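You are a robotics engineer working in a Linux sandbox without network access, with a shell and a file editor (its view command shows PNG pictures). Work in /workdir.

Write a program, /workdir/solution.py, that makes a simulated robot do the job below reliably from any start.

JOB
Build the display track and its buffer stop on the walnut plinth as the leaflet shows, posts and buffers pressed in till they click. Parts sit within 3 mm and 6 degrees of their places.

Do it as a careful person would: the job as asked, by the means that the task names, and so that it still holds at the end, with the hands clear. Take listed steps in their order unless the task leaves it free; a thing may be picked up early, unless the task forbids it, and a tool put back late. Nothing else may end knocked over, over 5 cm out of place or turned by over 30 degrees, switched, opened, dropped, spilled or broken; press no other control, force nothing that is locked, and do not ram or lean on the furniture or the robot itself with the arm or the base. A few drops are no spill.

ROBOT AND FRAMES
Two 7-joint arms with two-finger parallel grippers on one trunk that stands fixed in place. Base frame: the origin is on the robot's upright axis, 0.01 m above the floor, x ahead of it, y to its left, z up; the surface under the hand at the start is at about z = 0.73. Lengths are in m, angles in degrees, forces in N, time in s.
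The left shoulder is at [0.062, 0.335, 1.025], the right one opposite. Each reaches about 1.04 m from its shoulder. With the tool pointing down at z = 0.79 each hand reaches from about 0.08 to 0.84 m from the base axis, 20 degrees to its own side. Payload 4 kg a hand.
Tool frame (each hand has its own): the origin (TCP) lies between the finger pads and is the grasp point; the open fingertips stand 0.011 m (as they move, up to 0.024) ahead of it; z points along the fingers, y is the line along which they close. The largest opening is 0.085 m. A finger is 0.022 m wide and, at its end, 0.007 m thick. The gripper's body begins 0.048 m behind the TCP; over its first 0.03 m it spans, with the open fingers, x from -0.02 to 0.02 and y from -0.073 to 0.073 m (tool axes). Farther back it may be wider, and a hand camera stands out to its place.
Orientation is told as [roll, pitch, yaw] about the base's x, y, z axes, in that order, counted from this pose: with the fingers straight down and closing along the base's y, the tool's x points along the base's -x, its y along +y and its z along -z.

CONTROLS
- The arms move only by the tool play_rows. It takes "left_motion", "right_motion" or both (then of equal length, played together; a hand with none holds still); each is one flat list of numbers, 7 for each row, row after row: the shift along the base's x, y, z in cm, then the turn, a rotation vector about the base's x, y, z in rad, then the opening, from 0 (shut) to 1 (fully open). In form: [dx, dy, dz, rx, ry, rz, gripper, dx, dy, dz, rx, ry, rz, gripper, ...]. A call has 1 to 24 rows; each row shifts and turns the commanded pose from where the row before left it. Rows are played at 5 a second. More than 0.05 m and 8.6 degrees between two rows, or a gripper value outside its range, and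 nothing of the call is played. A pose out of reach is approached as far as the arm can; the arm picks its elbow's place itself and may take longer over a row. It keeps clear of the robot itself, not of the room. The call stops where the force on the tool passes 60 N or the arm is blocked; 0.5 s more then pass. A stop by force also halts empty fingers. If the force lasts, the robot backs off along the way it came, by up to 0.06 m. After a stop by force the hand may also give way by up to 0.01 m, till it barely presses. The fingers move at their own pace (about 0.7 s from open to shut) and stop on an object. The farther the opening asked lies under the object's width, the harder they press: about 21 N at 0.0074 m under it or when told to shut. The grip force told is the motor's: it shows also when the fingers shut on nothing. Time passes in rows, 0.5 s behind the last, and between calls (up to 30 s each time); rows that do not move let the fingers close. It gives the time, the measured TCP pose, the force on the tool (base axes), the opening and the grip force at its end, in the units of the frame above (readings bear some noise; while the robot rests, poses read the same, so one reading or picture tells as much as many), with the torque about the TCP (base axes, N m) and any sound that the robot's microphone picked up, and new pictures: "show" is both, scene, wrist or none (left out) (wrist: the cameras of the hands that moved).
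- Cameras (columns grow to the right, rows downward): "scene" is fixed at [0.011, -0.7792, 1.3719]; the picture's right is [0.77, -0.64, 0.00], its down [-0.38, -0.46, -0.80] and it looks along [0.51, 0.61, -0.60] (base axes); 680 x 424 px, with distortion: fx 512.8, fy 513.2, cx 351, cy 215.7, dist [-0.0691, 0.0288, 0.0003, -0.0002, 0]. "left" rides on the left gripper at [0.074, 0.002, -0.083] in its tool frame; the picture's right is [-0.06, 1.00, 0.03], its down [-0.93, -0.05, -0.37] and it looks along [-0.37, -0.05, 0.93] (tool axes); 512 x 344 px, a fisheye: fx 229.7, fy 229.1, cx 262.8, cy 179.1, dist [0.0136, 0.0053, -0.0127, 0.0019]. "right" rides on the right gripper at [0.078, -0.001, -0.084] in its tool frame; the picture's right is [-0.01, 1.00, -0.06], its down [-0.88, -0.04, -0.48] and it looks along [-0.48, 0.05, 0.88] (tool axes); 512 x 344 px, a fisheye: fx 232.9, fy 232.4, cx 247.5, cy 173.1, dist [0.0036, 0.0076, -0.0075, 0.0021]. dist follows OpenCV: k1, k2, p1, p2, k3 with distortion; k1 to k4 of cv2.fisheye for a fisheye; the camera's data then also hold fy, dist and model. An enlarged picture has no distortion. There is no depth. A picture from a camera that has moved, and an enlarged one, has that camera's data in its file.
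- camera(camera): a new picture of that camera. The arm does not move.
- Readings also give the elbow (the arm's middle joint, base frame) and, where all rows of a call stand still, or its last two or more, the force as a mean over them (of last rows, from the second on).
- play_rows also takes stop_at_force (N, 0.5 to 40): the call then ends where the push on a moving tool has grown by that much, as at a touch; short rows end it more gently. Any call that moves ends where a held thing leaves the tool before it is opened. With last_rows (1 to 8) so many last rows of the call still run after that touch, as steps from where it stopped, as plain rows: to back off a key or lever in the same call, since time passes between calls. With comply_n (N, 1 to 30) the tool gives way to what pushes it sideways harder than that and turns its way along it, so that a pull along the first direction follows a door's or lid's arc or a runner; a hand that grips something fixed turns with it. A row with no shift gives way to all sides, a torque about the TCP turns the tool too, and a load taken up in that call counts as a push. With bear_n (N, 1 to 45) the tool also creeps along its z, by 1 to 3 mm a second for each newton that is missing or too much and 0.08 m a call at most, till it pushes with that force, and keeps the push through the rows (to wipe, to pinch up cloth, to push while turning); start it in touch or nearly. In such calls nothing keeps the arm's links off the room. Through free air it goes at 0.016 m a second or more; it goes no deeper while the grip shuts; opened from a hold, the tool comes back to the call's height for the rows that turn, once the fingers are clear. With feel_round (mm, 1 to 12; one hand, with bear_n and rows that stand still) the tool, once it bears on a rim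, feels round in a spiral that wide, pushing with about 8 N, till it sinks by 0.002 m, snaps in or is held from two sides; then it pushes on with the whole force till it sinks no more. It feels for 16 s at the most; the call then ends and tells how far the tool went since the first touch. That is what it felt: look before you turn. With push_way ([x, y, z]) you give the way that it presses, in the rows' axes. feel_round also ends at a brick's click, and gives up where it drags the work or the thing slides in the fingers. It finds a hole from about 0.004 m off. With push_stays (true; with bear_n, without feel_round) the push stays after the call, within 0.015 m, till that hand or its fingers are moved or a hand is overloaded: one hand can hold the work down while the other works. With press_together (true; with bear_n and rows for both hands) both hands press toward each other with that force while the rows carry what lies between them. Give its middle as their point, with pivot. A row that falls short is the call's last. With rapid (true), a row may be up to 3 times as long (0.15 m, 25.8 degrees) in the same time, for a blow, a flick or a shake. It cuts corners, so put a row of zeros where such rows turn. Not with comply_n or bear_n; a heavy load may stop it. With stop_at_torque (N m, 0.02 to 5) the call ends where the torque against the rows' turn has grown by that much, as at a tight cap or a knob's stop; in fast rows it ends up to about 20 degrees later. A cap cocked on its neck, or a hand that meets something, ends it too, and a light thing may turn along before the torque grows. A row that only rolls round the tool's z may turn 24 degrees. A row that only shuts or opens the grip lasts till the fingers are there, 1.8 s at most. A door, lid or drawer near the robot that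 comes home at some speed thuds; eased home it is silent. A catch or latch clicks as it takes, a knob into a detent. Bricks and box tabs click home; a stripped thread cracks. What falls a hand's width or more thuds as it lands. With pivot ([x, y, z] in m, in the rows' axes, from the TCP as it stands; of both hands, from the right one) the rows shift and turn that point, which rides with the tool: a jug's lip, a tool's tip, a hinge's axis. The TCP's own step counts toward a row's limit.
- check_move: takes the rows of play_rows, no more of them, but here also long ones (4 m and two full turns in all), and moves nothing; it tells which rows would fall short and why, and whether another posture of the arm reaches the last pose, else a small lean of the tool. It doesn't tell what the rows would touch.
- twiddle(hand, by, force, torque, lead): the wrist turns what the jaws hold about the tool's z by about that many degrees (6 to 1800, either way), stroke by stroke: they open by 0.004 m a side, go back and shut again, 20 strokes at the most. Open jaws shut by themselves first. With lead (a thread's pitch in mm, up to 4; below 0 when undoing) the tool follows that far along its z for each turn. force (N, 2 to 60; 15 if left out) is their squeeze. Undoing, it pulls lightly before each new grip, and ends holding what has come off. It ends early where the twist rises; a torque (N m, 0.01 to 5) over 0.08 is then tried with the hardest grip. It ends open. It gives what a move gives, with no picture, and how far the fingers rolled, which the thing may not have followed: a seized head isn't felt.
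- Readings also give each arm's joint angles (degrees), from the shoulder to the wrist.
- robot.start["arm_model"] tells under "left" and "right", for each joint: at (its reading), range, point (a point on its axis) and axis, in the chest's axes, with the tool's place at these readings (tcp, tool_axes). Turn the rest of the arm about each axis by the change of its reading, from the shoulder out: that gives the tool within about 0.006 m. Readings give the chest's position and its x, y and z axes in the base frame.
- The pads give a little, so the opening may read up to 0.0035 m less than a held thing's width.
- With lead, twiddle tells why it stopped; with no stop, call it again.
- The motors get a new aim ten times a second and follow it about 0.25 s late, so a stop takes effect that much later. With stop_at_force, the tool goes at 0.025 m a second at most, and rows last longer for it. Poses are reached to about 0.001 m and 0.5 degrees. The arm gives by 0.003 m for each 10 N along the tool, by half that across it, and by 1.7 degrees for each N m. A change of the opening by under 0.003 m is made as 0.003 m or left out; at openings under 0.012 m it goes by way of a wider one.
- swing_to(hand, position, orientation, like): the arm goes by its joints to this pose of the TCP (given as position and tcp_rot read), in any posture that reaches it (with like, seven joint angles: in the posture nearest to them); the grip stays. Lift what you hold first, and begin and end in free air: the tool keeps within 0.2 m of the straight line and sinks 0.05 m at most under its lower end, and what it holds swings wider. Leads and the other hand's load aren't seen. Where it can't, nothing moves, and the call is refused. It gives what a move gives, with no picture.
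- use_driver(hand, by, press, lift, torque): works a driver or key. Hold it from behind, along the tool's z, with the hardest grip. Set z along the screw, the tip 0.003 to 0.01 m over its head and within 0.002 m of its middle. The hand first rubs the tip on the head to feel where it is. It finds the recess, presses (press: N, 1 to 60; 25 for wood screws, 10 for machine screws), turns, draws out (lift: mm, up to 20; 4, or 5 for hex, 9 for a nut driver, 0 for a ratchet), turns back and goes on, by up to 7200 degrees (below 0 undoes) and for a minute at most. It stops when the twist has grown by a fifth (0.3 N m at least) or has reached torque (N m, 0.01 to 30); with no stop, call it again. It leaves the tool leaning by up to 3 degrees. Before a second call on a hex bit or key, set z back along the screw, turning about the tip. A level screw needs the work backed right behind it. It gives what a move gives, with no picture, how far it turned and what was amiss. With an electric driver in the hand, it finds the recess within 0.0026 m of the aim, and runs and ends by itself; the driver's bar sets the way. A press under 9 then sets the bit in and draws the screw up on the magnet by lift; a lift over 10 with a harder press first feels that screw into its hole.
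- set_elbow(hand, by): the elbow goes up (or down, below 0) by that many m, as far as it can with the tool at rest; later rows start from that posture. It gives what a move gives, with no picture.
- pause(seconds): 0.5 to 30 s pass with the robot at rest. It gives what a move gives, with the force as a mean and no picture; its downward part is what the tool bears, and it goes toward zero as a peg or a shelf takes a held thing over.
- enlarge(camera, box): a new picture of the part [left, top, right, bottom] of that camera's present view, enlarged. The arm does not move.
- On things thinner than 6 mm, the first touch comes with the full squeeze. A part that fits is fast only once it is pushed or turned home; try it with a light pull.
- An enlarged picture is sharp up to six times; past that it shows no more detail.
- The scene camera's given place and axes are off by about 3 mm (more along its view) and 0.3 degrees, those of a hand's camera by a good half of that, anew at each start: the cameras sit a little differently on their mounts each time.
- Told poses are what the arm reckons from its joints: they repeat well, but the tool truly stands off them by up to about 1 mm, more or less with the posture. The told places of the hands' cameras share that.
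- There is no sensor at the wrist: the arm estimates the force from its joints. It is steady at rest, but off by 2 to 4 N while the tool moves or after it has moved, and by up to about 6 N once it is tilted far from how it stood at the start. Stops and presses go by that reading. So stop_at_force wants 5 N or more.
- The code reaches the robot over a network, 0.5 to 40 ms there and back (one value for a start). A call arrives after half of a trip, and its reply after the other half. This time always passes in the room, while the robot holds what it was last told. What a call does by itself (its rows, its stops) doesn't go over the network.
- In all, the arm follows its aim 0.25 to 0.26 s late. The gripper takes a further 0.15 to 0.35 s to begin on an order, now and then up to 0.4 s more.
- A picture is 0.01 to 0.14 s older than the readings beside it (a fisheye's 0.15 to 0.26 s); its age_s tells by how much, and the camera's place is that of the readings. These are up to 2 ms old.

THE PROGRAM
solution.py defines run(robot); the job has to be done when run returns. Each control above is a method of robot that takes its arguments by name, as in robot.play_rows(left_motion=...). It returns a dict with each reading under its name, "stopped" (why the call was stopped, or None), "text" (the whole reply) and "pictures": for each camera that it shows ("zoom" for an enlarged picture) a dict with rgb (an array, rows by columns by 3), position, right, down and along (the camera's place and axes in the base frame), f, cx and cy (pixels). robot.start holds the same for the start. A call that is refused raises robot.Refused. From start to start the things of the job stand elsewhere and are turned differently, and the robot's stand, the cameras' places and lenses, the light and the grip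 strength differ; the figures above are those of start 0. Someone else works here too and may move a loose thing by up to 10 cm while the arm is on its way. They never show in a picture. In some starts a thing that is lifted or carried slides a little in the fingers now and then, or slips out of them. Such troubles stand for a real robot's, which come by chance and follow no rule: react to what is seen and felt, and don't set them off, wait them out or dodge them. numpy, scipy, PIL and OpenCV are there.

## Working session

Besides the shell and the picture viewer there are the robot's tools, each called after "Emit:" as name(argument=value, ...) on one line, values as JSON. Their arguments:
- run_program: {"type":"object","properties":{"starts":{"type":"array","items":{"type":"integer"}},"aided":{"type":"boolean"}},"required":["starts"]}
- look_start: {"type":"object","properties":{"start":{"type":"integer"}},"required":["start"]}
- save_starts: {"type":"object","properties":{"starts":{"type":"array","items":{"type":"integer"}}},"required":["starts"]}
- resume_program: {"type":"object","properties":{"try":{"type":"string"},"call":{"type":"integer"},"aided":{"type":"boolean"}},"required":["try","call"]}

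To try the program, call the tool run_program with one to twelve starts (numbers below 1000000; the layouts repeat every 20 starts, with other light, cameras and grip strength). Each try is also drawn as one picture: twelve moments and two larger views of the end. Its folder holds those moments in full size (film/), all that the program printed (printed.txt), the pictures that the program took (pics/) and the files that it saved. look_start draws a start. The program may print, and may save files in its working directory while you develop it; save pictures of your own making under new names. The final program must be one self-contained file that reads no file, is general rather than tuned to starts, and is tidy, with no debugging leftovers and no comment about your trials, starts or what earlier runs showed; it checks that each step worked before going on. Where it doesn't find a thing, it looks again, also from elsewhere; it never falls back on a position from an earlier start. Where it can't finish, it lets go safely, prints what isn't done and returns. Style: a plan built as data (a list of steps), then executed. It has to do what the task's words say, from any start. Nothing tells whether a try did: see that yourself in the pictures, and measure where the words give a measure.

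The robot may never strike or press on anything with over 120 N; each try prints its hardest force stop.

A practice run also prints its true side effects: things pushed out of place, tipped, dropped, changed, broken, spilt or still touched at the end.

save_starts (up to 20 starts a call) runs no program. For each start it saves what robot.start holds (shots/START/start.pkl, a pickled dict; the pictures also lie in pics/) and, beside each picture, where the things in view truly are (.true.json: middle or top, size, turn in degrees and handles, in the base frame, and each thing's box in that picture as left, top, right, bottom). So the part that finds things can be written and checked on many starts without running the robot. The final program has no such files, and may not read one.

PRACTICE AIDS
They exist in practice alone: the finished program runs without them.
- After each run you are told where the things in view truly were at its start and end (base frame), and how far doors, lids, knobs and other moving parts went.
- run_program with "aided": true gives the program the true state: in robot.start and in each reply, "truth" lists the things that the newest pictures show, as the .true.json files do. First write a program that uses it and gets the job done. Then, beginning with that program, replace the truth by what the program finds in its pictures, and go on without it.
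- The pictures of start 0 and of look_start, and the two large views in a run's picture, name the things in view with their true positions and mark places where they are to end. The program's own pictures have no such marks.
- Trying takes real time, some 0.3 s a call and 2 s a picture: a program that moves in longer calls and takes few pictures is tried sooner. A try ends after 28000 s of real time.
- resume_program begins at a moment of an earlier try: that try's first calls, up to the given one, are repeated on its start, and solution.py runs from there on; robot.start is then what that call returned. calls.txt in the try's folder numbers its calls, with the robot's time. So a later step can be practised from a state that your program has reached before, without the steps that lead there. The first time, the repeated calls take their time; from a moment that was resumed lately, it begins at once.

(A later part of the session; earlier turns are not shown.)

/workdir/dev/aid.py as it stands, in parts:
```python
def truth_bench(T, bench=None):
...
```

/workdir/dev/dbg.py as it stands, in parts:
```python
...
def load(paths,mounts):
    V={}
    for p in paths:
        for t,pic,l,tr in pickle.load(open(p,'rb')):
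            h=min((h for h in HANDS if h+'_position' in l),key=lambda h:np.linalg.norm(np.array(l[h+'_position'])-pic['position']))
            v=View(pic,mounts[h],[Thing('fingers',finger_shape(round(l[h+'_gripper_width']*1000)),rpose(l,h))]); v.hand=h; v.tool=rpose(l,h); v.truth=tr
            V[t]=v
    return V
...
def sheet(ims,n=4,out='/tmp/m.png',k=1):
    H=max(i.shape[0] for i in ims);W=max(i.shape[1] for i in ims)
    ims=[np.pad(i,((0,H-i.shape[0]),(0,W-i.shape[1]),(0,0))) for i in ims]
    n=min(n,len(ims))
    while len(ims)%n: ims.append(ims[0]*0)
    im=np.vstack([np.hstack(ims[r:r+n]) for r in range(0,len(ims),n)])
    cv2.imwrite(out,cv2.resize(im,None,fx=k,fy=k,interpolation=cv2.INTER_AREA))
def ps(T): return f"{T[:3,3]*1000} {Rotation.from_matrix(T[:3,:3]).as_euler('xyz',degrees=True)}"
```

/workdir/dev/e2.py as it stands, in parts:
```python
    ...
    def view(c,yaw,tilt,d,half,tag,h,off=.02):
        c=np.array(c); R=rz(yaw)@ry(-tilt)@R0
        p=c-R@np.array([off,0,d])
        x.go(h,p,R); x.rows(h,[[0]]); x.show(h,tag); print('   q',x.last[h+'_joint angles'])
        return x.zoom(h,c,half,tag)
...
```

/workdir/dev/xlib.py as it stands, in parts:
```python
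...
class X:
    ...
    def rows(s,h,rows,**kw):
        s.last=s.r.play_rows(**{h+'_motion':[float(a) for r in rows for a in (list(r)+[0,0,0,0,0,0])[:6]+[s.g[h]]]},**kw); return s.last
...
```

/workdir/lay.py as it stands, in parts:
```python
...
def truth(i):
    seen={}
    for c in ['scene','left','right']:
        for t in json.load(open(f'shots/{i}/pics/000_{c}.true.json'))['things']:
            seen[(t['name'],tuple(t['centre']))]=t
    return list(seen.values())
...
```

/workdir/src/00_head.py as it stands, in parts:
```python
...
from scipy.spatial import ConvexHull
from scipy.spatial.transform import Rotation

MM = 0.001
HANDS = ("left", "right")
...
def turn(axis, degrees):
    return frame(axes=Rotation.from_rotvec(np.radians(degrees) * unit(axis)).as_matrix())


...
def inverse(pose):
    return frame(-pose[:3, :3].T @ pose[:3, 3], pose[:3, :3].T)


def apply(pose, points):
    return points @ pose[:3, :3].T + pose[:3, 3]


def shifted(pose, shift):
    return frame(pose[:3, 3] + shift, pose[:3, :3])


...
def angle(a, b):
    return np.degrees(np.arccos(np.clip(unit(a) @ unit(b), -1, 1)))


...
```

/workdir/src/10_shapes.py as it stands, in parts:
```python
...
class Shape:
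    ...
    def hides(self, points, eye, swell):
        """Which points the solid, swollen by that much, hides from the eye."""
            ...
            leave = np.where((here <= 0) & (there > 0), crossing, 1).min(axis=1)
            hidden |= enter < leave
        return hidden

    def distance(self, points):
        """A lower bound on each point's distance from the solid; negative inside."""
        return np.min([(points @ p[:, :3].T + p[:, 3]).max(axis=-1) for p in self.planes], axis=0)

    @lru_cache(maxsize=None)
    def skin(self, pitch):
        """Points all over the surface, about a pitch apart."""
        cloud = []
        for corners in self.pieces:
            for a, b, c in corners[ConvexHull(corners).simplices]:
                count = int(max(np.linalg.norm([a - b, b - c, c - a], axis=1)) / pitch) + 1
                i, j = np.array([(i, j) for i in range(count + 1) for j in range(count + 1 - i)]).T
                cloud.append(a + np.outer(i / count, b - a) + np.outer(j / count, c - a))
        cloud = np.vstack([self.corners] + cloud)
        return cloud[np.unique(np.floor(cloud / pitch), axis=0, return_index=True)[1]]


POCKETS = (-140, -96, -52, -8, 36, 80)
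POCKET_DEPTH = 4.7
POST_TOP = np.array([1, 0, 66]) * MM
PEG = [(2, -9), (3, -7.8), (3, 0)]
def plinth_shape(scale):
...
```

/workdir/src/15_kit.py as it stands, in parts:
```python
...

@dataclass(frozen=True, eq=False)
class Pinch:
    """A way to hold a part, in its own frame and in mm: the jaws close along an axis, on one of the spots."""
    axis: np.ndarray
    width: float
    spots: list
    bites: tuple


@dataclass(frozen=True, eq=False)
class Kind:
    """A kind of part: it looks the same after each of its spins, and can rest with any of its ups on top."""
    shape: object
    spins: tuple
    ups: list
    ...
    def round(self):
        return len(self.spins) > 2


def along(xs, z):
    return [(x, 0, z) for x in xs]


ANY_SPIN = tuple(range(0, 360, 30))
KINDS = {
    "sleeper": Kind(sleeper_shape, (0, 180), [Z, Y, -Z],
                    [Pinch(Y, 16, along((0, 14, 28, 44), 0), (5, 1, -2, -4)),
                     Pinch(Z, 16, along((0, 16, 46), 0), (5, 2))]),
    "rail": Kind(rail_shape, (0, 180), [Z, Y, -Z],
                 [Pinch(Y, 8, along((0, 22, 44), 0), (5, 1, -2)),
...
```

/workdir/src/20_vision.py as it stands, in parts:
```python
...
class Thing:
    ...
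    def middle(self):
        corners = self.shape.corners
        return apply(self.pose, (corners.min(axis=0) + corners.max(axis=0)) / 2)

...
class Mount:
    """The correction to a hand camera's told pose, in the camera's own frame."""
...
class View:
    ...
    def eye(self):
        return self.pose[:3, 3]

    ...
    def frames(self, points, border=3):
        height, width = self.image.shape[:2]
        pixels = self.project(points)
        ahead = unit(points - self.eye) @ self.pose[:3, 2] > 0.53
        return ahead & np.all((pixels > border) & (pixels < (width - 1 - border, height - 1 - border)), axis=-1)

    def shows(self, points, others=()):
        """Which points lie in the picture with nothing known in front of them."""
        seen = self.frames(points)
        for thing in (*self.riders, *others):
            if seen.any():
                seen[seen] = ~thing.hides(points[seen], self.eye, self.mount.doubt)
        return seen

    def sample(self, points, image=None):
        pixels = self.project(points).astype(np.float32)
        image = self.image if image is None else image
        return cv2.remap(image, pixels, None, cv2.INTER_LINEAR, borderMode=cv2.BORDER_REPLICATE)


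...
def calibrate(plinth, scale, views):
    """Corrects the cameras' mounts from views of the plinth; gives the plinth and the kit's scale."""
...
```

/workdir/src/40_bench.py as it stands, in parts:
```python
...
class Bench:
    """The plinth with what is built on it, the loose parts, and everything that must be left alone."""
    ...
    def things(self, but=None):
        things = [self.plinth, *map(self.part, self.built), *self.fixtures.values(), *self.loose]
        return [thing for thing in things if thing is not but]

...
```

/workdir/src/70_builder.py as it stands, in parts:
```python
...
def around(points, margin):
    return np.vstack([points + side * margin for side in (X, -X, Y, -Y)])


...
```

View /tmp/m.png

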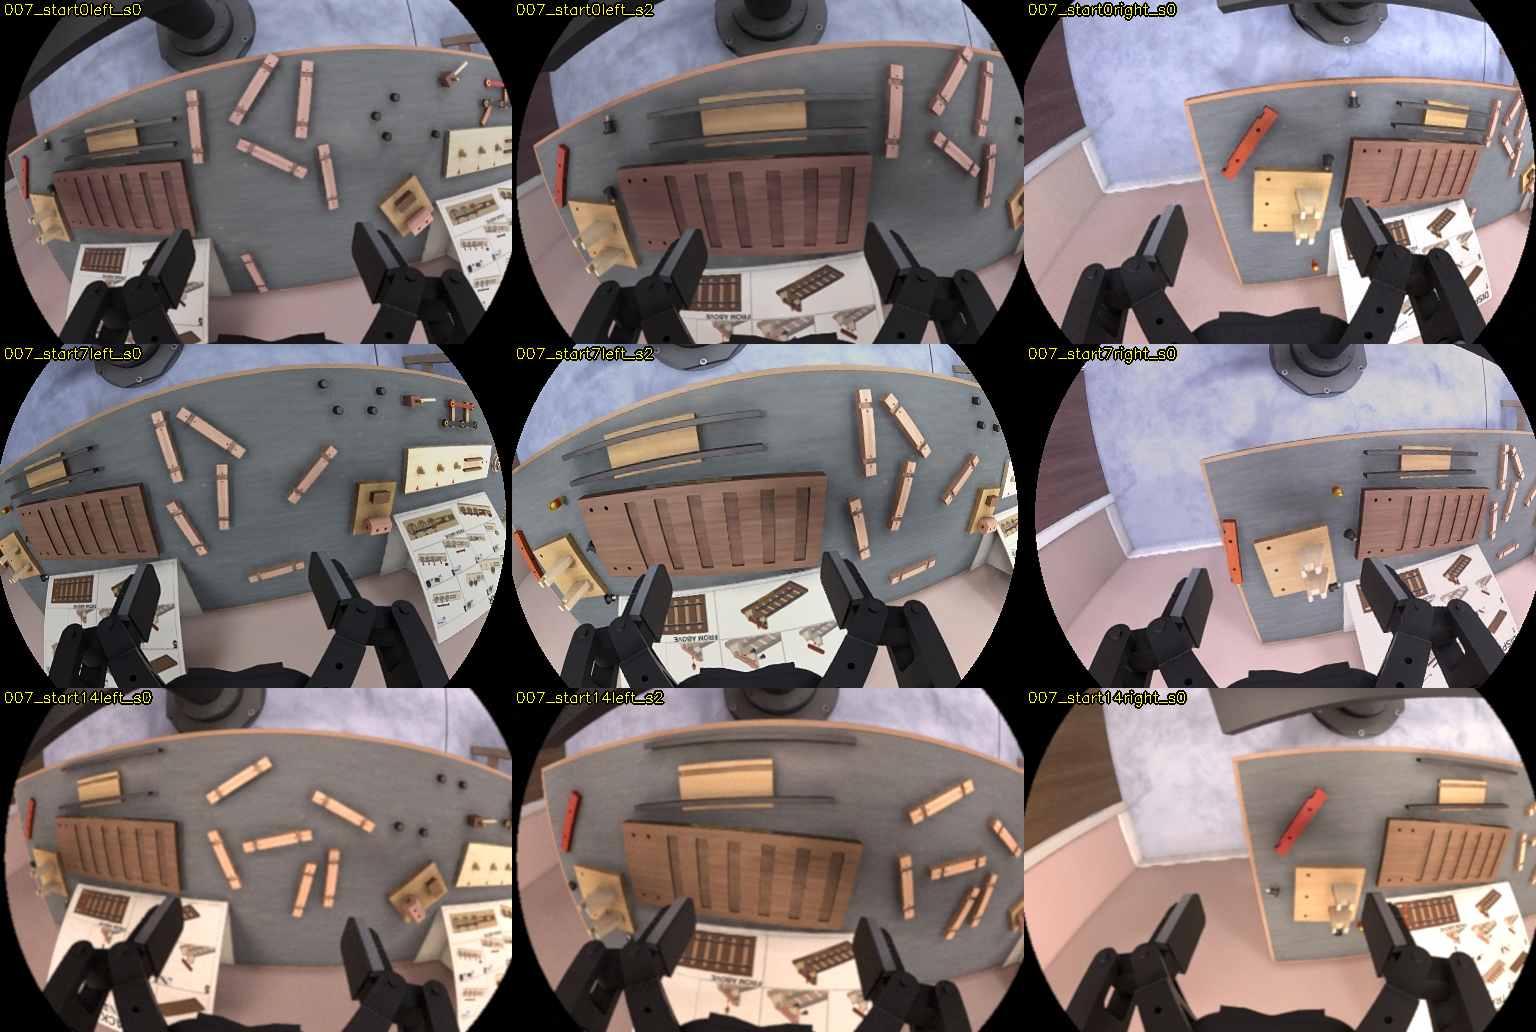

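View /workdir/start0/pics/000_scene.png

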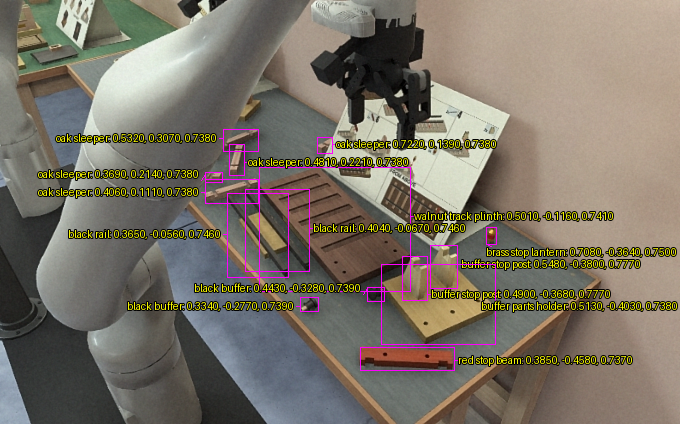

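```bash
cd /workdir && cat > dev/mkdata.py <<'E'
exec(open('dev/dbg.py').read()); exec(open('dev/aid.py').read())
from lay import truth
D={}
for p in sorted(glob.glob('runs/00[67]_*/log.pkl')):
    i=int(p.split('start')[1].split('/')[0]); M={h:Mount() for h in HANDS}
    V=load([p],M); T=truth(i); b=truth_bench(T)
    pl,s=calibrate(b.plinth,b.scale,[v for t,v in V.items() if '_c' in t])
    D[i]=(p,pl.pose,s,{h:M[h].offset for h in HANDS},T)
    print(i,s,ps(pl.pose),[t['name'] for t in T if not any(k in t['name'] for k in ['sleeper','rail','post','beam','lantern','buffer','plinth'])],len(T))
pickle.dump(D,open('dev/data.pkl','wb'))
E
python3 - < dev/mkdata.py
cat >> dev/dbg.py <<'E'
def dataset(ids=None):
    exec(open('dev/aid.py').read(),globals())
    for i,(p,P,s,off,T) in sorted(pickle.load(open('dev/data.pkl','rb')).items()):
        if ids and i not in ids: continue
        V=load([p],{h:Mount(off[h],.7*MM) for h in HANDS})
        yield i,V,truth_bench(T,Bench(Thing('plinth',plinth_shape(s),P),s))
E
cat > /tmp/a.py <<'E'
exec(open('dev/dbg.py').read())
C={}
for i,V,b in dataset():
    out=[]
    for t,v in V.items():
        if not v.fisheye or t=='start': continue
        g=np.dstack([*np.meshgrid(np.arange(.3,.72,.005),np.arange(-.5,.55,.005)),]); g=np.dstack([g,np.full(g.shape[:2],b.height)])
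        c=np.log(v.sample(g)+8).reshape(-1,3); g=g.reshape(-1,3)
        ok=v.shows(g,b.things())&(np.linalg.norm(g[:,:2]-v.eye[:2],axis=1)<.36)
        tab=np.median(c[ok],axis=0); out.append(f"{t[0]}{np.exp(tab).round().astype(int)-8}")
        C.setdefault('table',[]).append((i,(c[ok]-tab)[::20]))
        for th in b.things():
            if np.linalg.norm(th.middle[:2]-v.eye[:2])>.36: continue
            p=th.shape.skin(2*MM if th.kind not in('leaflet','plinth','holder') else 8*MM); m=(p.max(0)+p.min(0))/2
            p=p[~th.shape.hides(p,apply(inverse(th.pose),v.eye),-.2*MM)]
            p=apply(th.pose,p); 
            if th.kind in('buffer','lantern','post'): p=th.middle+(p-th.middle)*.5
            elif th.kind!='leaflet':
                p=p[p[:,2]>p[:,2].max()-.002]; 
                if len(p): p=p.mean(0)+(p-p.mean(0))*.6
            p=p[v.shows(p,[o for o in b.things() if not np.allclose(o.pose,th.pose)])]
            if len(p)>15: C.setdefault(th.kind,[]).append((i,np.log(v.sample(p[None])[0]+8)-tab))
    print(i,*out)
pickle.dump(C,open('/tmp/C.pkl','wb'))
A=np.array([[1/3,1/3,1/3],[1,-1,0],[0,1,-1]])
for k,L in C.items():
    med=np.array([np.median(c@A.T,axis=0) for i,c in L]); al=np.vstack([c[np.random.randint(len(c),size=100)] for i,c in L])@A.T
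    print(k,len(L),'mean',al.mean(0),'sd',al.std(0),'| med min',med.min(0),'max',med.max(0))
E
python3 - < /tmp/a.py
```

```text
11 1.0746696343930953 [509.77 -51.85 761.31] [  0.02  -0.05 -99.74] [] 16
25 0.9528280226952182 [543.86 127.11 756.46] [  0.05   0.02 -75.88] ['display track leaflet'] 16
3 1.0105190372285693 [582.55 114.65 753.  ] [  0.1    0.04 -82.95] [] 16
0 1.0578952035396616 [ 501.57 -115.81  750.9 ] [ -0.01   0.01 -98.46] [] 16
10 0.9605256460315099 [597.31 127.37 768.82] [  0.07   0.04 102.03] ['black pin cap'] 16
14 0.9694994379747893 [466.7  -98.5  758.67] [  -0.02    0.09 -104.3 ] [] 16
16 0.9543204421410169 [624.37  81.92 763.29] [  0.08  -0.02 -75.71] [] 16
17 0.9385568370984197 [563.99 113.43 758.29] [  0.09   0.02 -75.77] [] 16
2 1.039497622869199 [598.73 121.4  767.72] [  0.1    0.01 -79.32] [] 16
4 1.006212803401172 [ 649.04 -141.1   767.09] [  0.11   0.02 -96.93] [] 16
6 0.9295015686877026 [526.66  60.54 763.45] [  0.06   0.07 -86.1 ] [] 16
7 1.0471354860386561 [580.8   99.23 761.58] [ -0.01   0.07 -89.08] [] 16
0 l[116 117 120] r[134 134 141] l[105 106 108] l[115 116 119] l[95 95 97] r[125 124 129] r[ 95  95 100] r[117 117 122]
2 l[138 141 148] r[172 175 193] l[153 157 165] l[148 153 161] l[151 155 161] r[169 179 184] r[139 146 150] r[143 145 157]
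3 l[126 131 127] r[168 167 169] l[127 132 129] l[120 125 122] l[104 108 105] r[151 146 145] r[151 156 175] r[138 138 139]
4 l[131 137 142] r[164 156 164] l[142 150 154] l[140 148 152] l[125 132 134] r[159 153 159] r[140 136 142] r[160 155 160]
6 l[121 127 120] r[178 153 136] l[102 107 102] l[112 119 114] l[101 106  99] r[166 144 128] r[196 176 162] r[150 139 125]
7 l[110 115 117] r[178 168 182] l[ 96 100 104] l[ 99 104 108] l[123 128 131] r[178 174 204] r[163 163 201] r[143 141 151]
10 l[146 142 144] r[181 159 166] l[136 133 133] l[140 136 138] l[135 131 131] r[193 169 176] r[156 136 142] r[187 163 169]
11 l[171 168 186] r[183 188 196] l[144 142 156] l[158 156 172] l[153 150 163] r[172 177 181] r[141 143 150] r[158 159 160]
14 l[127 117 112] r[131 120 111] l[127 116 111] l[129 118 114] l[119 108 103] r[140 127 118] r[116 102  95] r[127 116 106]
16 l[162 159 148] r[182 183 175] l[142 140 130] l[152 151 142] l[170 168 156] r[185 186 176] r[169 171 163] r[163 163 155]
17 l[131 121 127] r[164 158 169] l[121 111 117] l[124 114 121] l[124 114 120] r[159 155 168] r[164 157 168] r[162 155 165]
25 l[158 148 153] r[137 133 140] l[141 131 135] l[139 131 137] l[141 132 136] r[146 140 134] r[168 173 193] r[126 125 122]
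table 96 mean [-0.01  0.   -0.01] sd [0.2  0.05 0.07] | med min [-0.05 -0.08 -0.08] max [0.06 0.03 0.08]
sleeper 248 mean [0.26 0.18 0.15] sd [0.2  0.06 0.04] | med min [-0.18 -0.05  0.05] max [0.57 0.3  0.24]
plinth 58 mean [-0.29  0.29  0.19] sd [0.25 0.05 0.07] | med min [-0.7   0.19  0.07] max [0.22 0.39 0.33]
holder 42 mean [0.04 0.2  0.32] sd [0.25 0.06 0.08] | med min [-0.31  0.03  0.22] max [0.48 0.31 0.53]
rest 29 mean [-0.04  0.21  0.28] sd [0.2  0.04 0.06] | med min [-0.52  0.13  0.17] max [0.24 0.28 0.38]
rail 104 mean [-0.42  0.1   0.06] sd [0.2  0.04 0.06] | med min [-0.76  0.04 -0.02] max [0.02 0.16 0.13]
beam 41 mean [-0.26  0.7   0.18] sd [0.23 0.12 0.14] | med min [-0.55  0.49 -0.06] max [0.18 0.86 0.49]
post 81 mean [0.04 0.12 0.2 ] sd [0.24 0.06 0.07] | med min [-0.36 -0.07  0.11] max [0.68 0.21 0.42]
buffer 83 mean [-0.74  0.07  0.04] sd [0.31 0.04 0.06] | med min [-1.19 -0.01 -0.05] max [-0.35  0.16  0.16]
leaflet 35 mean [0.02 0.06 0.06] sd [0.53 0.1  0.07] | med min [-0.25 -0.03 -0.  ] max [0.55 0.07 0.16]
lantern 30 mean [-0.61  0.42  0.7 ] sd [0.43 0.28 0.31] | med min [-1.11  0.17  0.27] max [0.02 0.93 1.31]
```

```bash
cd /workdir && cat > /tmp/a.py <<'E'
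exec(open('dev/dbg.py').read())
ims=[]
for i,V,b in dataset([4,6,11,25]):
    for t in ['left_first','right_first','left_s0','right_s2']:
        v=V[t]; r=np.arange(-.4,.4,.002); g=np.dstack([*np.meshgrid(v.eye[0]+.1-r,v.eye[1]-r,indexing='ij'),np.full((len(r),len(r)),b.height+.02)])
        im=v.sample(g)*v.shows(g.reshape(-1,3)).reshape(len(r),len(r),1); im=im[:,:,::-1].astype(np.uint8).copy(); cv2.putText(im,f'{i} {t}',(3,14),0,.5,(0,255,255)); ims.append(im)
sheet(ims,4,k=.9)
E
time python3 - < /tmp/a.py
```

```text
real	0m3.491s
user	0m6.473s
sys	0m0.211s
```

View /tmp/m.png

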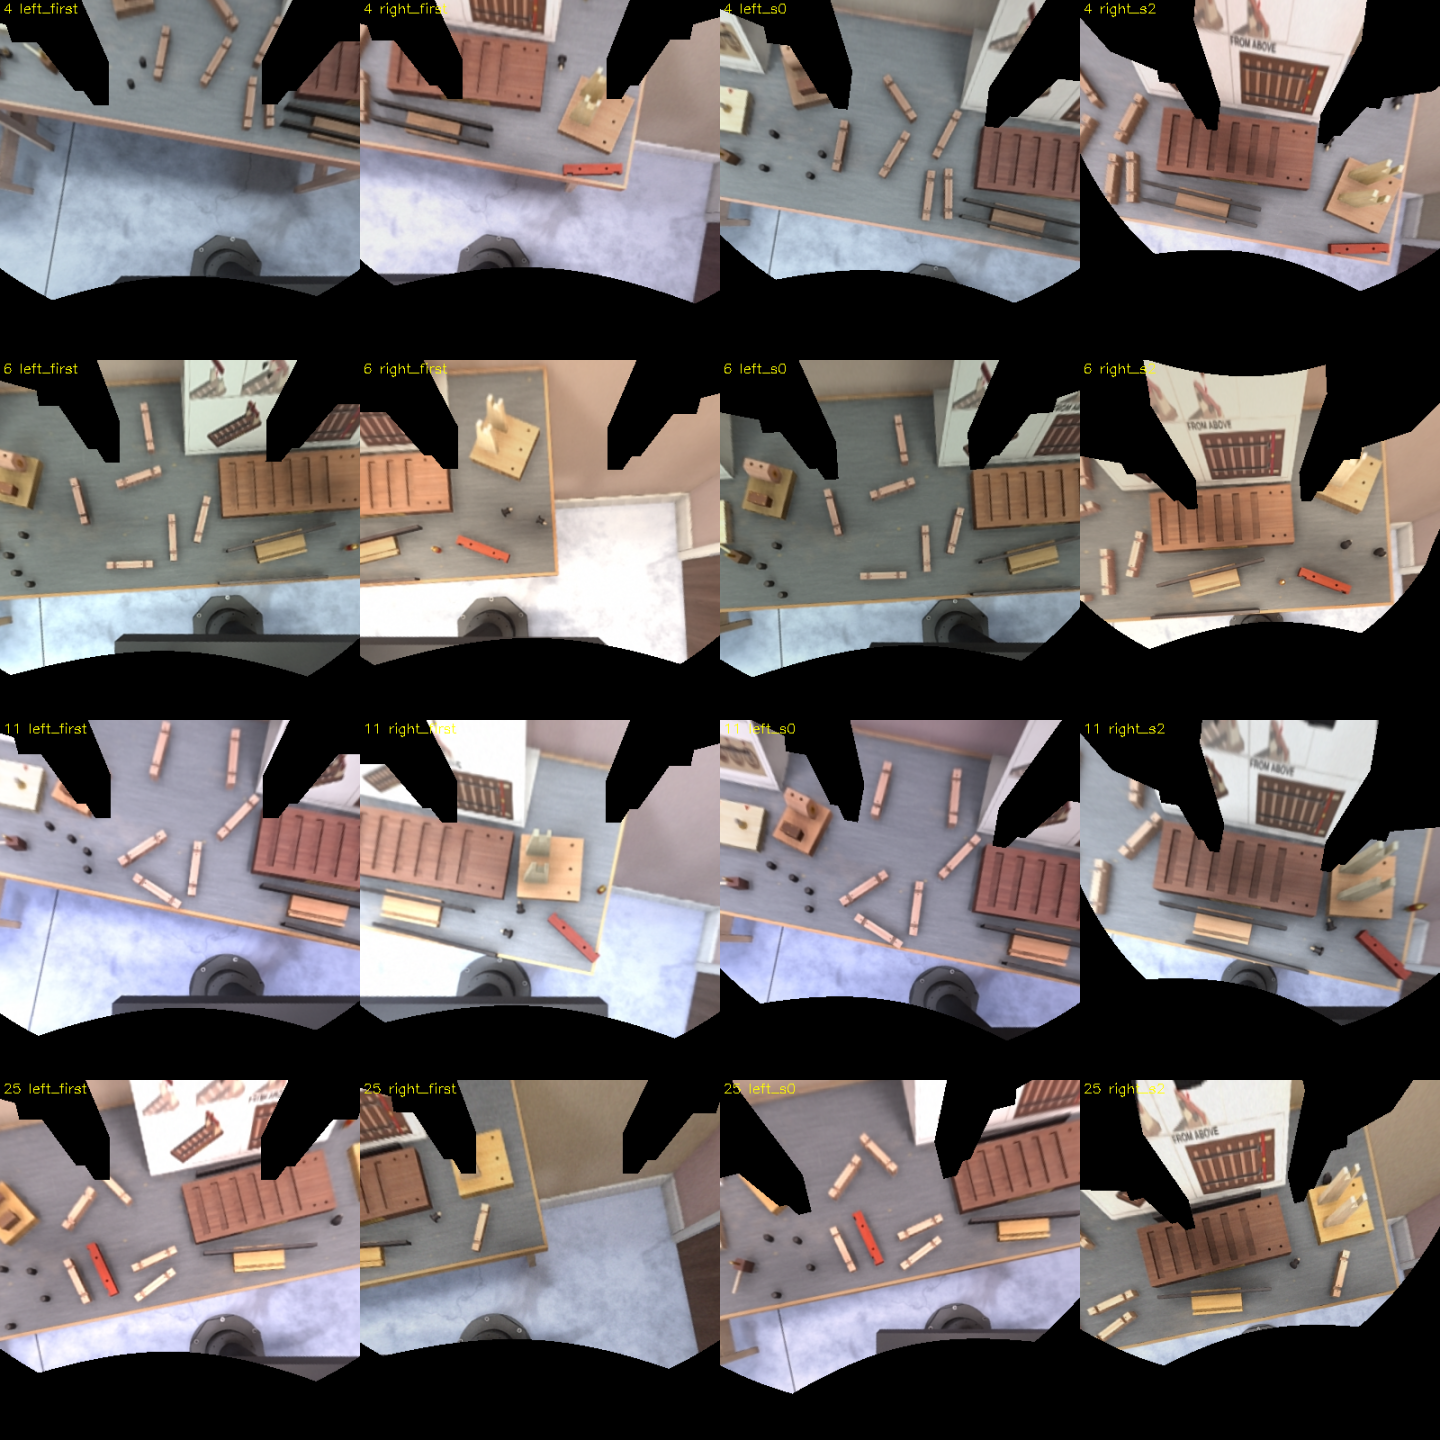

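```bash
cd /workdir && python3 - <<'E'
import re
s=open('src/15_kit.py').read()
a=s.index('@dataclass(frozen=True, eq=False)\nclass Kind'); b=s.index('def along')
s=s[:a]+'''@dataclass(frozen=True, eq=False)
class Kind:
    """A kind of thing: it looks the same after each of its spins, and can rest with any of its ups on top."""
    shape: object
    spins: tuple
    ups: list
    pinches: list = ()

    @property
    def round(self):
        return len(self.spins) > 2


'''+s[b:]
s=s.replace('''KINDS = {
''','''KINDS = {
    "plinth": Kind(plinth_shape, (0,), [Z]),
    "holder": Kind(holder_shape, (0,), [Z]),
    "rest": Kind(rest_shape, (0, 180), [Z]),
''')
s=s.replace('''

@dataclass(frozen=True, eq=False)
class Step''','''
# Colours against the table's, as logarithms: brightness, red to green, green to blue; then their scatter.
TINTS = {
    "table": ((0, 0, 0), (0.2, 0.04, 0.05)),
    "plinth": ((-0.3, 0.29, 0.19), (0.35, 0.08, 0.08)),
    "holder": ((0.05, 0.2, 0.32), (0.3, 0.08, 0.09)),
    "rest": ((0.05, 0.2, 0.3), (0.3, 0.08, 0.09)),
    "sleeper": ((0.15, 0.2, 0.17), (0.3, 0.07, 0.06)),
    "rail": ((-0.5, 0.08, 0.04), (0.28, 0.05, 0.06)),
    "post": ((0.1, 0.12, 0.2), (0.3, 0.06, 0.07)),
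    "beam": ((-0.3, 0.7, 0.2), (0.3, 0.17, 0.16)),
    "buffer": ((-0.8, 0.07, 0.04), (0.35, 0.06, 0.07)),
    "lantern": ((-0.5, 0.5, 0.7), (0.45, 0.35, 0.3)),
}


@dataclass(frozen=True, eq=False)
class Step''')
open('src/15_kit.py','w').write(s)
E
cat > src/60_search.py <<'E'
# --------------------------------------------------------------------------
# Searching: where in a picture a kind of thing may lie
# --------------------------------------------------------------------------

def resting(shape, up):
    """The pose of a shape that lies at the origin with that side up."""
    pose = turn(np.cross(up, Z) if up[2] > -1 else X, angle(up, Z))
    corners = apply(pose, shape.corners)
    low, high = corners.min(axis=0), corners.max(axis=0)
    return shifted(pose, -np.r_[(low + high)[:2] / 2, low[2]])


def thinned(rows, count):
    return rows[np.linspace(0, len(rows) - 1, min(count, len(rows))).astype(int)]


class Chart:
    """A view laid flat on the table: the colour and the edge in each of its cells."""
    CELL, SIZE = 2 * MM, 480

    def __init__(self, view, height, known, ground):
        """ground holds points whose hull lies on the table, and known the things that stand on it."""
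        self.eye, self.height = view.eye, height
        steps = (np.arange(self.SIZE) - self.SIZE / 2) * self.CELL
        self.grid = np.dstack([*np.meshgrid(self.eye[0] + steps, self.eye[1] + steps),
                               np.full((self.SIZE, self.SIZE), height)])
        screens = view.riders + [thing for thing in known if thing.kind not in TINTS]
        self.open = view.frames(self.grid) & ~self.covered_by(screens)
        shades = np.log(view.sample(self.grid) + 8)
        bare = self.open & self.within([ground]) & ~self.covered_by(known)
        shades -= np.median(shades[bare if bare.sum() > 500 else self.open], axis=0)
        self.tints = np.dstack([shades.mean(axis=2), -np.diff(shades, axis=2)])
        self.expected = self.likelihood("table") + 0.5
        for kind in TINTS.keys() & {thing.kind for thing in known}:
            self.expected += 3 * self.likelihood(kind) * self.covered_by([t for t in known if t.kind == kind])
        slope = cv2.Scharr(shades, -1, 1, 0) / 32 + 1j * cv2.Scharr(shades, -1, 0, 1) / 32
        edges = (slope ** 2).sum(axis=2)
        edges /= np.abs(edges) + 0.07 ** 2
        self.edges = cv2.GaussianBlur(edges.real, (0, 0), 1) + 1j * cv2.GaussianBlur(edges.imag, (0, 0), 1)

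    def cells(self, points):
        """The column and row in which each point is seen."""
        rays = points - self.eye
        flat = rays[..., :2] * ((self.eye[2] - self.height) / self.CELL / np.maximum(-rays[..., 2:], 5 * MM))
        return np.rint(flat + self.SIZE / 2).astype(np.int32)

    def read(self, layer, points):
        cells = np.clip(self.cells(points), 0, self.SIZE - 1)
        return layer[cells[..., 1], cells[..., 0]]

    def within(self, hulls):
        mask = np.zeros((self.SIZE, self.SIZE), np.uint8)
        for hull in hulls:
            cv2.fillConvexPoly(mask, cv2.convexHull(self.cells(hull)), 1)
        return cv2.dilate(mask, None) > 0

    def covered_by(self, things):
        return self.within([apply(thing.pose, piece) for thing in things for piece in thing.shape.pieces])

    def likelihood(self, kind):
        mean, scatter = TINTS[kind]
        return np.exp(-0.5 * (((self.tints - mean) / scatter) ** 2).sum(axis=2)) / np.prod(scatter)

    def chance(self, kind):
        """How sure each cell's colour is to be that of a thing of that kind not known so far."""
        likelihood = self.likelihood(kind)
        return np.pad((self.open * likelihood / (likelihood + self.expected))[1:-1, 1:-1], 1)

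    def candidates(self, kind, shape, count):
        """The likeliest things of that kind lying flat on the table, each with its merit."""
        chance, found = self.chance(kind), []
        for up in KINDS[kind].ups:
            rest = resting(shape, up)
            above = apply(inverse(rest), 0.3 * Z)
            rim, tangents = shape.edges(above)
            keep = thinned(np.flatnonzero(~shape.hides(rim, above, -0.05 * MM) & (np.abs(tangents @ up) < 0.5)), 70)
            rim, tangents, core = apply(rest, rim[keep]), tangents[keep] @ rest[:3, :3].T, apply(rest, shape.core())
            spots = self.grid[::2, ::2].reshape(-1, 3)
            promise = self.read(cv2.blur(chance, (3, 3)), spots + core[:, 2].max() * 0.8 * Z)
            spots = thinned(spots[promise > 0.35], 5000)
            if not len(spots):
                continue
            pace = min(30, np.degrees(6 * MM / np.linalg.norm(rim[:, :2], axis=1).max()))
            for yaw in np.arange(0, 180 if len(KINDS[kind].spins) == 2 else 360, pace):
                spin = turn(Z, yaw)
                colour = self.read(chance, spots[:, None] + apply(spin, core)).mean(axis=1)
                best = np.argsort(-colour)[:400]
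                across = -(apply(spin, tangents) @ (1, -1j, 0)) ** 2
                edge = (self.read(self.edges, spots[best, None] + apply(spin, rim)) * across).real.mean(axis=1)
                merits = colour[best] * edge
                found += [(merits[k], spots[best[k]], spin @ rest) for k in np.argsort(-merits)[:60]]
        found.sort(key=lambda entry: -entry[0])
        chosen = []
        while found and len(chosen) < count:
            merit, spot, pose = found[0]
            thing = Thing(kind, shape, shifted(pose, spot))
            chosen.append((merit, thing))
            gaps = thing.distance(np.array([entry[1] for entry in found]) + thing.middle - spot)
            found = [entry for entry, gap in zip(found, gaps) if gap > 7 * MM]
        return chosen


E
python3 - <<'E'
s=open('src/10_shapes.py').read()
s=s.replace('''

POCKETS =''','''
    @lru_cache(maxsize=None)
    def core(self):
        """Points spread evenly through the inside."""
        low, high = self.corners.min(axis=0), self.corners.max(axis=0)
        cloud = low + qmc.Halton(3, scramble=False).random(1000) * (high - low)
        return cloud[self.distance(cloud) < -1.5 * MM][:48]


POCKETS =''')
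open('src/10_shapes.py','w').write(s)
s=open('src/00_head.py').read()
s=s.replace('import Rotation\n','import Rotation\nfrom scipy.stats import qmc\n')
open('src/00_head.py','w').write(s)
E
cat > /tmp/a.py <<'E'
exec(open('dev/dbg.py').read())
for i,V,b in dataset():
  for t in ['left_s0','right_s0','left_s2']:
    v=V[t]; t0=time.time(); known=[b.plinth,b.fixtures['leaflet']]
    ch=Chart(v,b.height,known,around(b.plinth.corners,.12)); out=[]
    for k in ['holder','rest','sleeper','rail','beam','buffer','lantern']:
        tr=[x for x in b.things() if x.kind==k]; vis=sum(bool(ch.read(ch.open,x.middle)) and np.linalg.norm(x.middle[:2]-v.eye[:2])<.36 for x in tr)
        c=ch.candidates(k,KINDS[k].shape(b.scale),vis+2); o=''
        for m,th in c:
            d=min([np.linalg.norm(th.middle-x.middle) for x in tr],default=1)
            o+=f" {m*100:.0f}"+(f"({d*1000:.0f})" if d<.02 else 'x')
        out.append(f"{k[:3]}{vis}:{o}")
    print(i,t[0]+t[-1],f'{time.time()-t0:.1f}s',' | '.join(out),flush=True)
E
time python3 - < /tmp/a.py
```

```text
0 l0 7.9s hol0: 18x 4x | res1: 47(2) 30x 24x | sle6: 64(0) 61(2) 60(2) 60(1) 56(3) 51x 49(6) 41x | rai2: 46x 42(10) 39x 33x | bea0: 16x 13x | buf0: 25x 24x | lan0: 36x 30x
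0 r0 6.5s hol1: 61(0) | res0: 40x 38x | sle0: 53x 37x | rai0: 39(8) 37x | bea1: 51(1) 19x 15x | buf2: 26x 24x 24x 23x | lan0: 28x 27x
0 l2 5.0s hol0: 46(1) | res1: 39x 34x 22x | sle4: 57(1) 51(3) 46(3) 44(4) 44x 37x | rai2: 39x 37(14) 35x 26x | bea0: 33(4) 18x | buf2: 28x 27x 23x 23(10) | lan0: 33x 31x
2 l0 6.9s hol0: 15x 9x | res0: 40(3) 30x | sle5: 65(2) 59(3) 59(3) 58(2) 49(3) 43x 38x | rai0: 40(20) 37(9) | bea1: 46(2) 20x 18x | buf0: 23x 22x | lan0: 33x 29x
2 r0 8.2s hol1: 56(2) | res1: 39x 34x 32x | sle1: 49(3) 43x 32x | rai2: 28x 19x 13x 11x | bea0: 28x 26x | buf2: 23x 22x 21x 21x | lan0: 35x 29x
2 l2 5.5s hol0: 43(4) | res1: 48x 37x | sle5: 59(4) 57(4) 52(2) 52(3) 47(2) 44x 44x | rai2: 40x 31(9) 28x 25x | bea0: 21x 20x | buf0: 33(16) 32x | lan0: 32x 31x
3 l0 4.0s hol0: 13x 9x | res1: 45(2) 36x 21x | sle5: 60(2) 54(1) 53(3) 53(3) 50(3) 45x 39x | rai2: 54(10) 40(8) 30x 20x | bea0: 12x 11x | buf0: 27x 26x | lan0: 35x 35x
3 r0 5.2s hol1: 48(1) | res1: 42(3) 39x 36x | sle0: 43x 41x | rai2: 29x 16x 13x 13x | bea1: 37(3) 15x 9x | buf2: 27x 22x 21(11) 20x | lan1: 30(14) 26x 24x
3 l2 4.3s hol0: 42(2) | res1: 39x 31x 28x | sle2: 54(1) 53(2) 53(2) 49(3) | rai2: 36(8) 31(18) 21x 16x | bea0: 17x 13x | buf1: 31x 21x 21x | lan0: 35x 34x
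4 l0 4.5s hol0: 8x 7x | res1: 31(3) 27x 23x | sle6: 65(3) 59(3) 56(3) 54(3) 51(4) 47(4) 42x 34x | rai2: 59(4) 43(7) 37x 22(19) | bea0: 18x 14x | buf0: 34x 31x | lan0: 31x 30x
4 r0 5.1s hol1: 47(3) | res0: 33(4) 33x | sle0: 39x 35x | rai0: 42x 42(9) | bea1: 44(4) 19x 18x | buf2: 23x 23x 22x 22x | lan0: 32x 20x
4 l2 5.5s hol0: 35(5) | res1: 37x 31x 16x | sle4: 50(4) 48(4) 47x 45(5) 42(3) 41x | rai2: 40(11) 37x 31x 26x | bea0: 19x 17x | buf1: 38x 26x 25x | lan0: 31x 30x
6 l0 5.1s hol0: 24x 7x | res0: 52x 42x | sle6: 60(2) 59(2) 58(1) 55(3) 53(1) 52(1) 48x 44x | rai2: 62(7) 47(7) 28x 25x | bea0: 22x 19x | buf0: 24x 21x | lan0: 38x 35x
6 r0 5.0s hol1: 42(2) | res0: 41x 40x | sle0: 47x 39x | rai0: 53(16) 44(9) | bea1: 44(2) 16x 15x | buf2: 22x 19x 18x 18x | lan1: 28x 26x 22x
6 l2 3.8s hol0: 43(1) 3x | res0: 45x 36x | sle4: 55(4) 50(2) 48x 47(1) 46(2) 43(3) | rai2: 49x 37(7) 28(6) 14x | bea1: 44(3) 20x 18x | buf0: 28(9) 23x | lan1: 34x 29x 28x
7 l0 6.5s hol0: 14x 10x | res0: 45(4) 40x | sle6: 61(3) 60(3) 60(3) 56(5) 55(3) 52(3) 51x 37x | rai0: 42(18) 36(6) | bea0: 16x 16x | buf0: 28x 21x | lan0: 33x 32x
7 r0 5.5s hol1: 50(3) | res1: 38x 32(3) 32x | sle0: 43x 37x | rai2: 50x 47(10) 44x 41x | bea1: 46(5) 17x 12x | buf2: 28(11) 26x 20x 19x | lan1: 33(2) 32x 30x
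7 l2 5.1s hol0: 45(4) | res1: 47x 33x 28x | sle4: 58(3) 56(4) 54(3) 52(3) 47x 47(6) | rai2: 38x 36(5) 35x 24x | bea0: 21x 18x | buf1: 19x 19x 17x | lan1: 37(18) 29x 28x
10 l0 4.7s hol0: 10x 6x | res0: 39(1) 29x | sle4: 61(2) 60(2) 56(2) 55(1) 48x 46x | rai0: 62(14) 49(15) | bea1: 46(3) 26x 23x | buf0: 33x 33x | lan0: 34x 33x
10 r0 5.6s hol1: 51(2) | res1: 42(1) 36x 36x | sle1: 43(2) 41x 40x | rai2: 57(12) 25x 15x 12x | bea0: 22x 19x | buf2: 24x 23x 22x 21x | lan1: 30(5) 25x 22x
10 l2 4.2s hol0: 40(3) | res1: 42(2) 39x 30x | sle3: 58(3) 56(3) 47(4) 46x 37x | rai2: 55(9) 44x 42x 41x | bea0: 29x 27x | buf0: 48x 45x | lan1: 43(20) 35x 35x
11 l0 6.7s hol0: 14x 6x | res0: 49x 27x | sle6: 60(1) 59(3) 58(2) 58(1) 58(1) 56(2) 51x 39x | rai1: 58(8) 52(16) 34x | bea0: 33x 28x | buf0: 28x 24x | lan0: 36x 33x
11 r0 5.0s hol1: 42(1) | res0: 39x 28x | sle0: 39x 36x | rai1: 58(7) 43x 43(6) | bea1: 44(3) 22x 13x | buf2: 20x 20x 19x 7x | lan1: 27(2) 21x 21x
11 l2 5.6s hol0: 41(1) | res0: 54x 44x | sle3: 50x 49(2) 44(3) 40x 39x | rai2: 52(8) 45(13) 22x 16x | bea0: 27x 25x | buf2: 28x 27x 24x 23x | lan0: 29x 29x
14 l0 5.6s hol0: 21x 11x | res0: 61x 46x | sle6: 68(3) 67(2) 66(3) 64(3) 61(3) 56x 54(4) 49x | rai2: 63(19) 51x 50x 48x | bea0: 17x 17x | buf0: 33x 27x | lan0: 31x 30x
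14 r0 5.6s hol1: 49(2) 22x 8x | res0: 47x 41x | sle0: 40x 39x | rai2: 60(18) 58x 50x 45x | bea1: 44(3) 17x 15x | buf1: 24x 23x 22x | lan0: 22x 21x
14 l2 4.5s hol0: 35(4) 4x | res0: 55x 39x | sle3: 58(3) 57(3) 56(4) 55x 55(4) | rai2: 52x 47x 45x 35(6) | bea0: 47(3) 20x | buf0: 27x 26x | lan0: 38x 36x
16 l0 5.9s hol0: 21x 18x | res0: 43x 34x | sle6: 65(4) 63(4) 63(4) 62(4) 59(4) 54(5) 43x 38x | rai0: 45(3) 40x | bea0: 22x 19x | buf0: 25x 24x | lan0: 42x 38x
16 r0 5.5s hol1: 44(4) | res0: 40x 37x | sle0: 38x 37x | rai2: 53(5) 49(3) 39x 26x | bea1: 47(4) 27x 25x | buf2: 22x 21x 21(10) 19x | lan1: 36(4) 30x 27x
16 l2 4.7s hol0: 33(5) | res0: 42x 40x | sle6: 50(5) 49(4) 45(5) 41(4) 37x 35x 35(4) 34x | rai2: 47(7) 45(9) 40x 37x | bea0: 27x 25x | buf1: 36x 35(11) 26(10) | lan0: 35x 33x
17 l0 4.7s hol0: 6x 6x | res0: 37(3) 25x | sle5: 59(3) 58(3) 57(3) 55(4) 46(3) 41x 40x | rai1: 55(8) 50x 50x | bea1: 45(3) 25x 22x | buf0: 34x 28x | lan0: 32x 31x
17 r0 5.5s hol1: 50(3) | res1: 39x 37(2) 34x | sle1: 49(3) 45x 41x | rai2: 43x 18x 15x 15x | bea0: 24x 21x | buf1: 24(4) 23x 21x | lan0: 34x 28x
17 l2 4.8s hol0: 37(4) 7x | res1: 38x 35x 19x | sle4: 43(4) 42x 37(5) 36(9) 33x 31(6) | rai2: 45x 42x 42x 40x | bea1: 43(3) 23x 22x | buf1: 32(6) 31x 24(10) | lan0: 39x 38x
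25 l0 4.0s hol0: 11x 5x | res0: 47x 14x | sle5: 63(1) 60(2) 60(4) 54(2) 53(3) 43x 36x | rai1: 53(11) 48x 44x | bea1: 50(4) 18x 18x | buf0: 29x 28x | lan0: 37x 36x
25 r0 5.9s hol1: 47(4) 10x 10x | res0: 51x 41x | sle1: 57(3) 38x 24x | rai1: 27x 13x 12x | bea0: 21x 18x | buf2: 20x 20x 19x 19x | lan1: 33x 28x 26x
25 l2 4.7s hol0: 41(4) 5x | res0: 45x 43x | sle3: 57(3) 53(1) 51(3) 49(2) 47x | rai1: 36(7) 34x 32x | bea1: 45(5) 24x 18x | buf1: 34(3) 29(8) 22x | lan0: 40x 35x
real	3m14.200s
user	3m2.580s
sys	0m5.137s
```

```bash
cd /workdir && cat > /tmp/a.py <<'E'
exec(open('dev/dbg.py').read())
ims=[]
for i,V,b in dataset([0,6,14]):
  for t in ['right_s0']:
    v=V[t]; known=[x for x in b.things() if x.kind not in('rail','buffer','lantern')]
    ch=Chart(v,b.height,known,around(b.plinth.corners,.12))
    base=(v.sample(ch.grid)*ch.open[...,None])[:,:,::-1].astype(np.uint8).copy(); row=[base]
    for k,col in [('rail',(255,0,0)),('buffer',(0,0,255)),('lantern',(0,255,0))]:
        im=cv2.cvtColor((ch.chance(k)*255).astype(np.uint8),cv2.COLOR_GRAY2BGR)
        for m,th in ch.candidates(k,KINDS[k].shape(b.scale),4):
            cv2.polylines(im,[cv2.convexHull(ch.cells(th.corners))],True,col); cv2.putText(im,f'{m*100:.0f}',tuple(int(x) for x in ch.cells(th.middle)+8),0,.4,col)
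        row.append(im)
    ims+=[r[100:,100:] for r in row]
sheet(ims,4)
E
time python3 - < /tmp/a.py
```

```text
real	0m9.291s
user	0m8.083s
sys	0m1.291s
```

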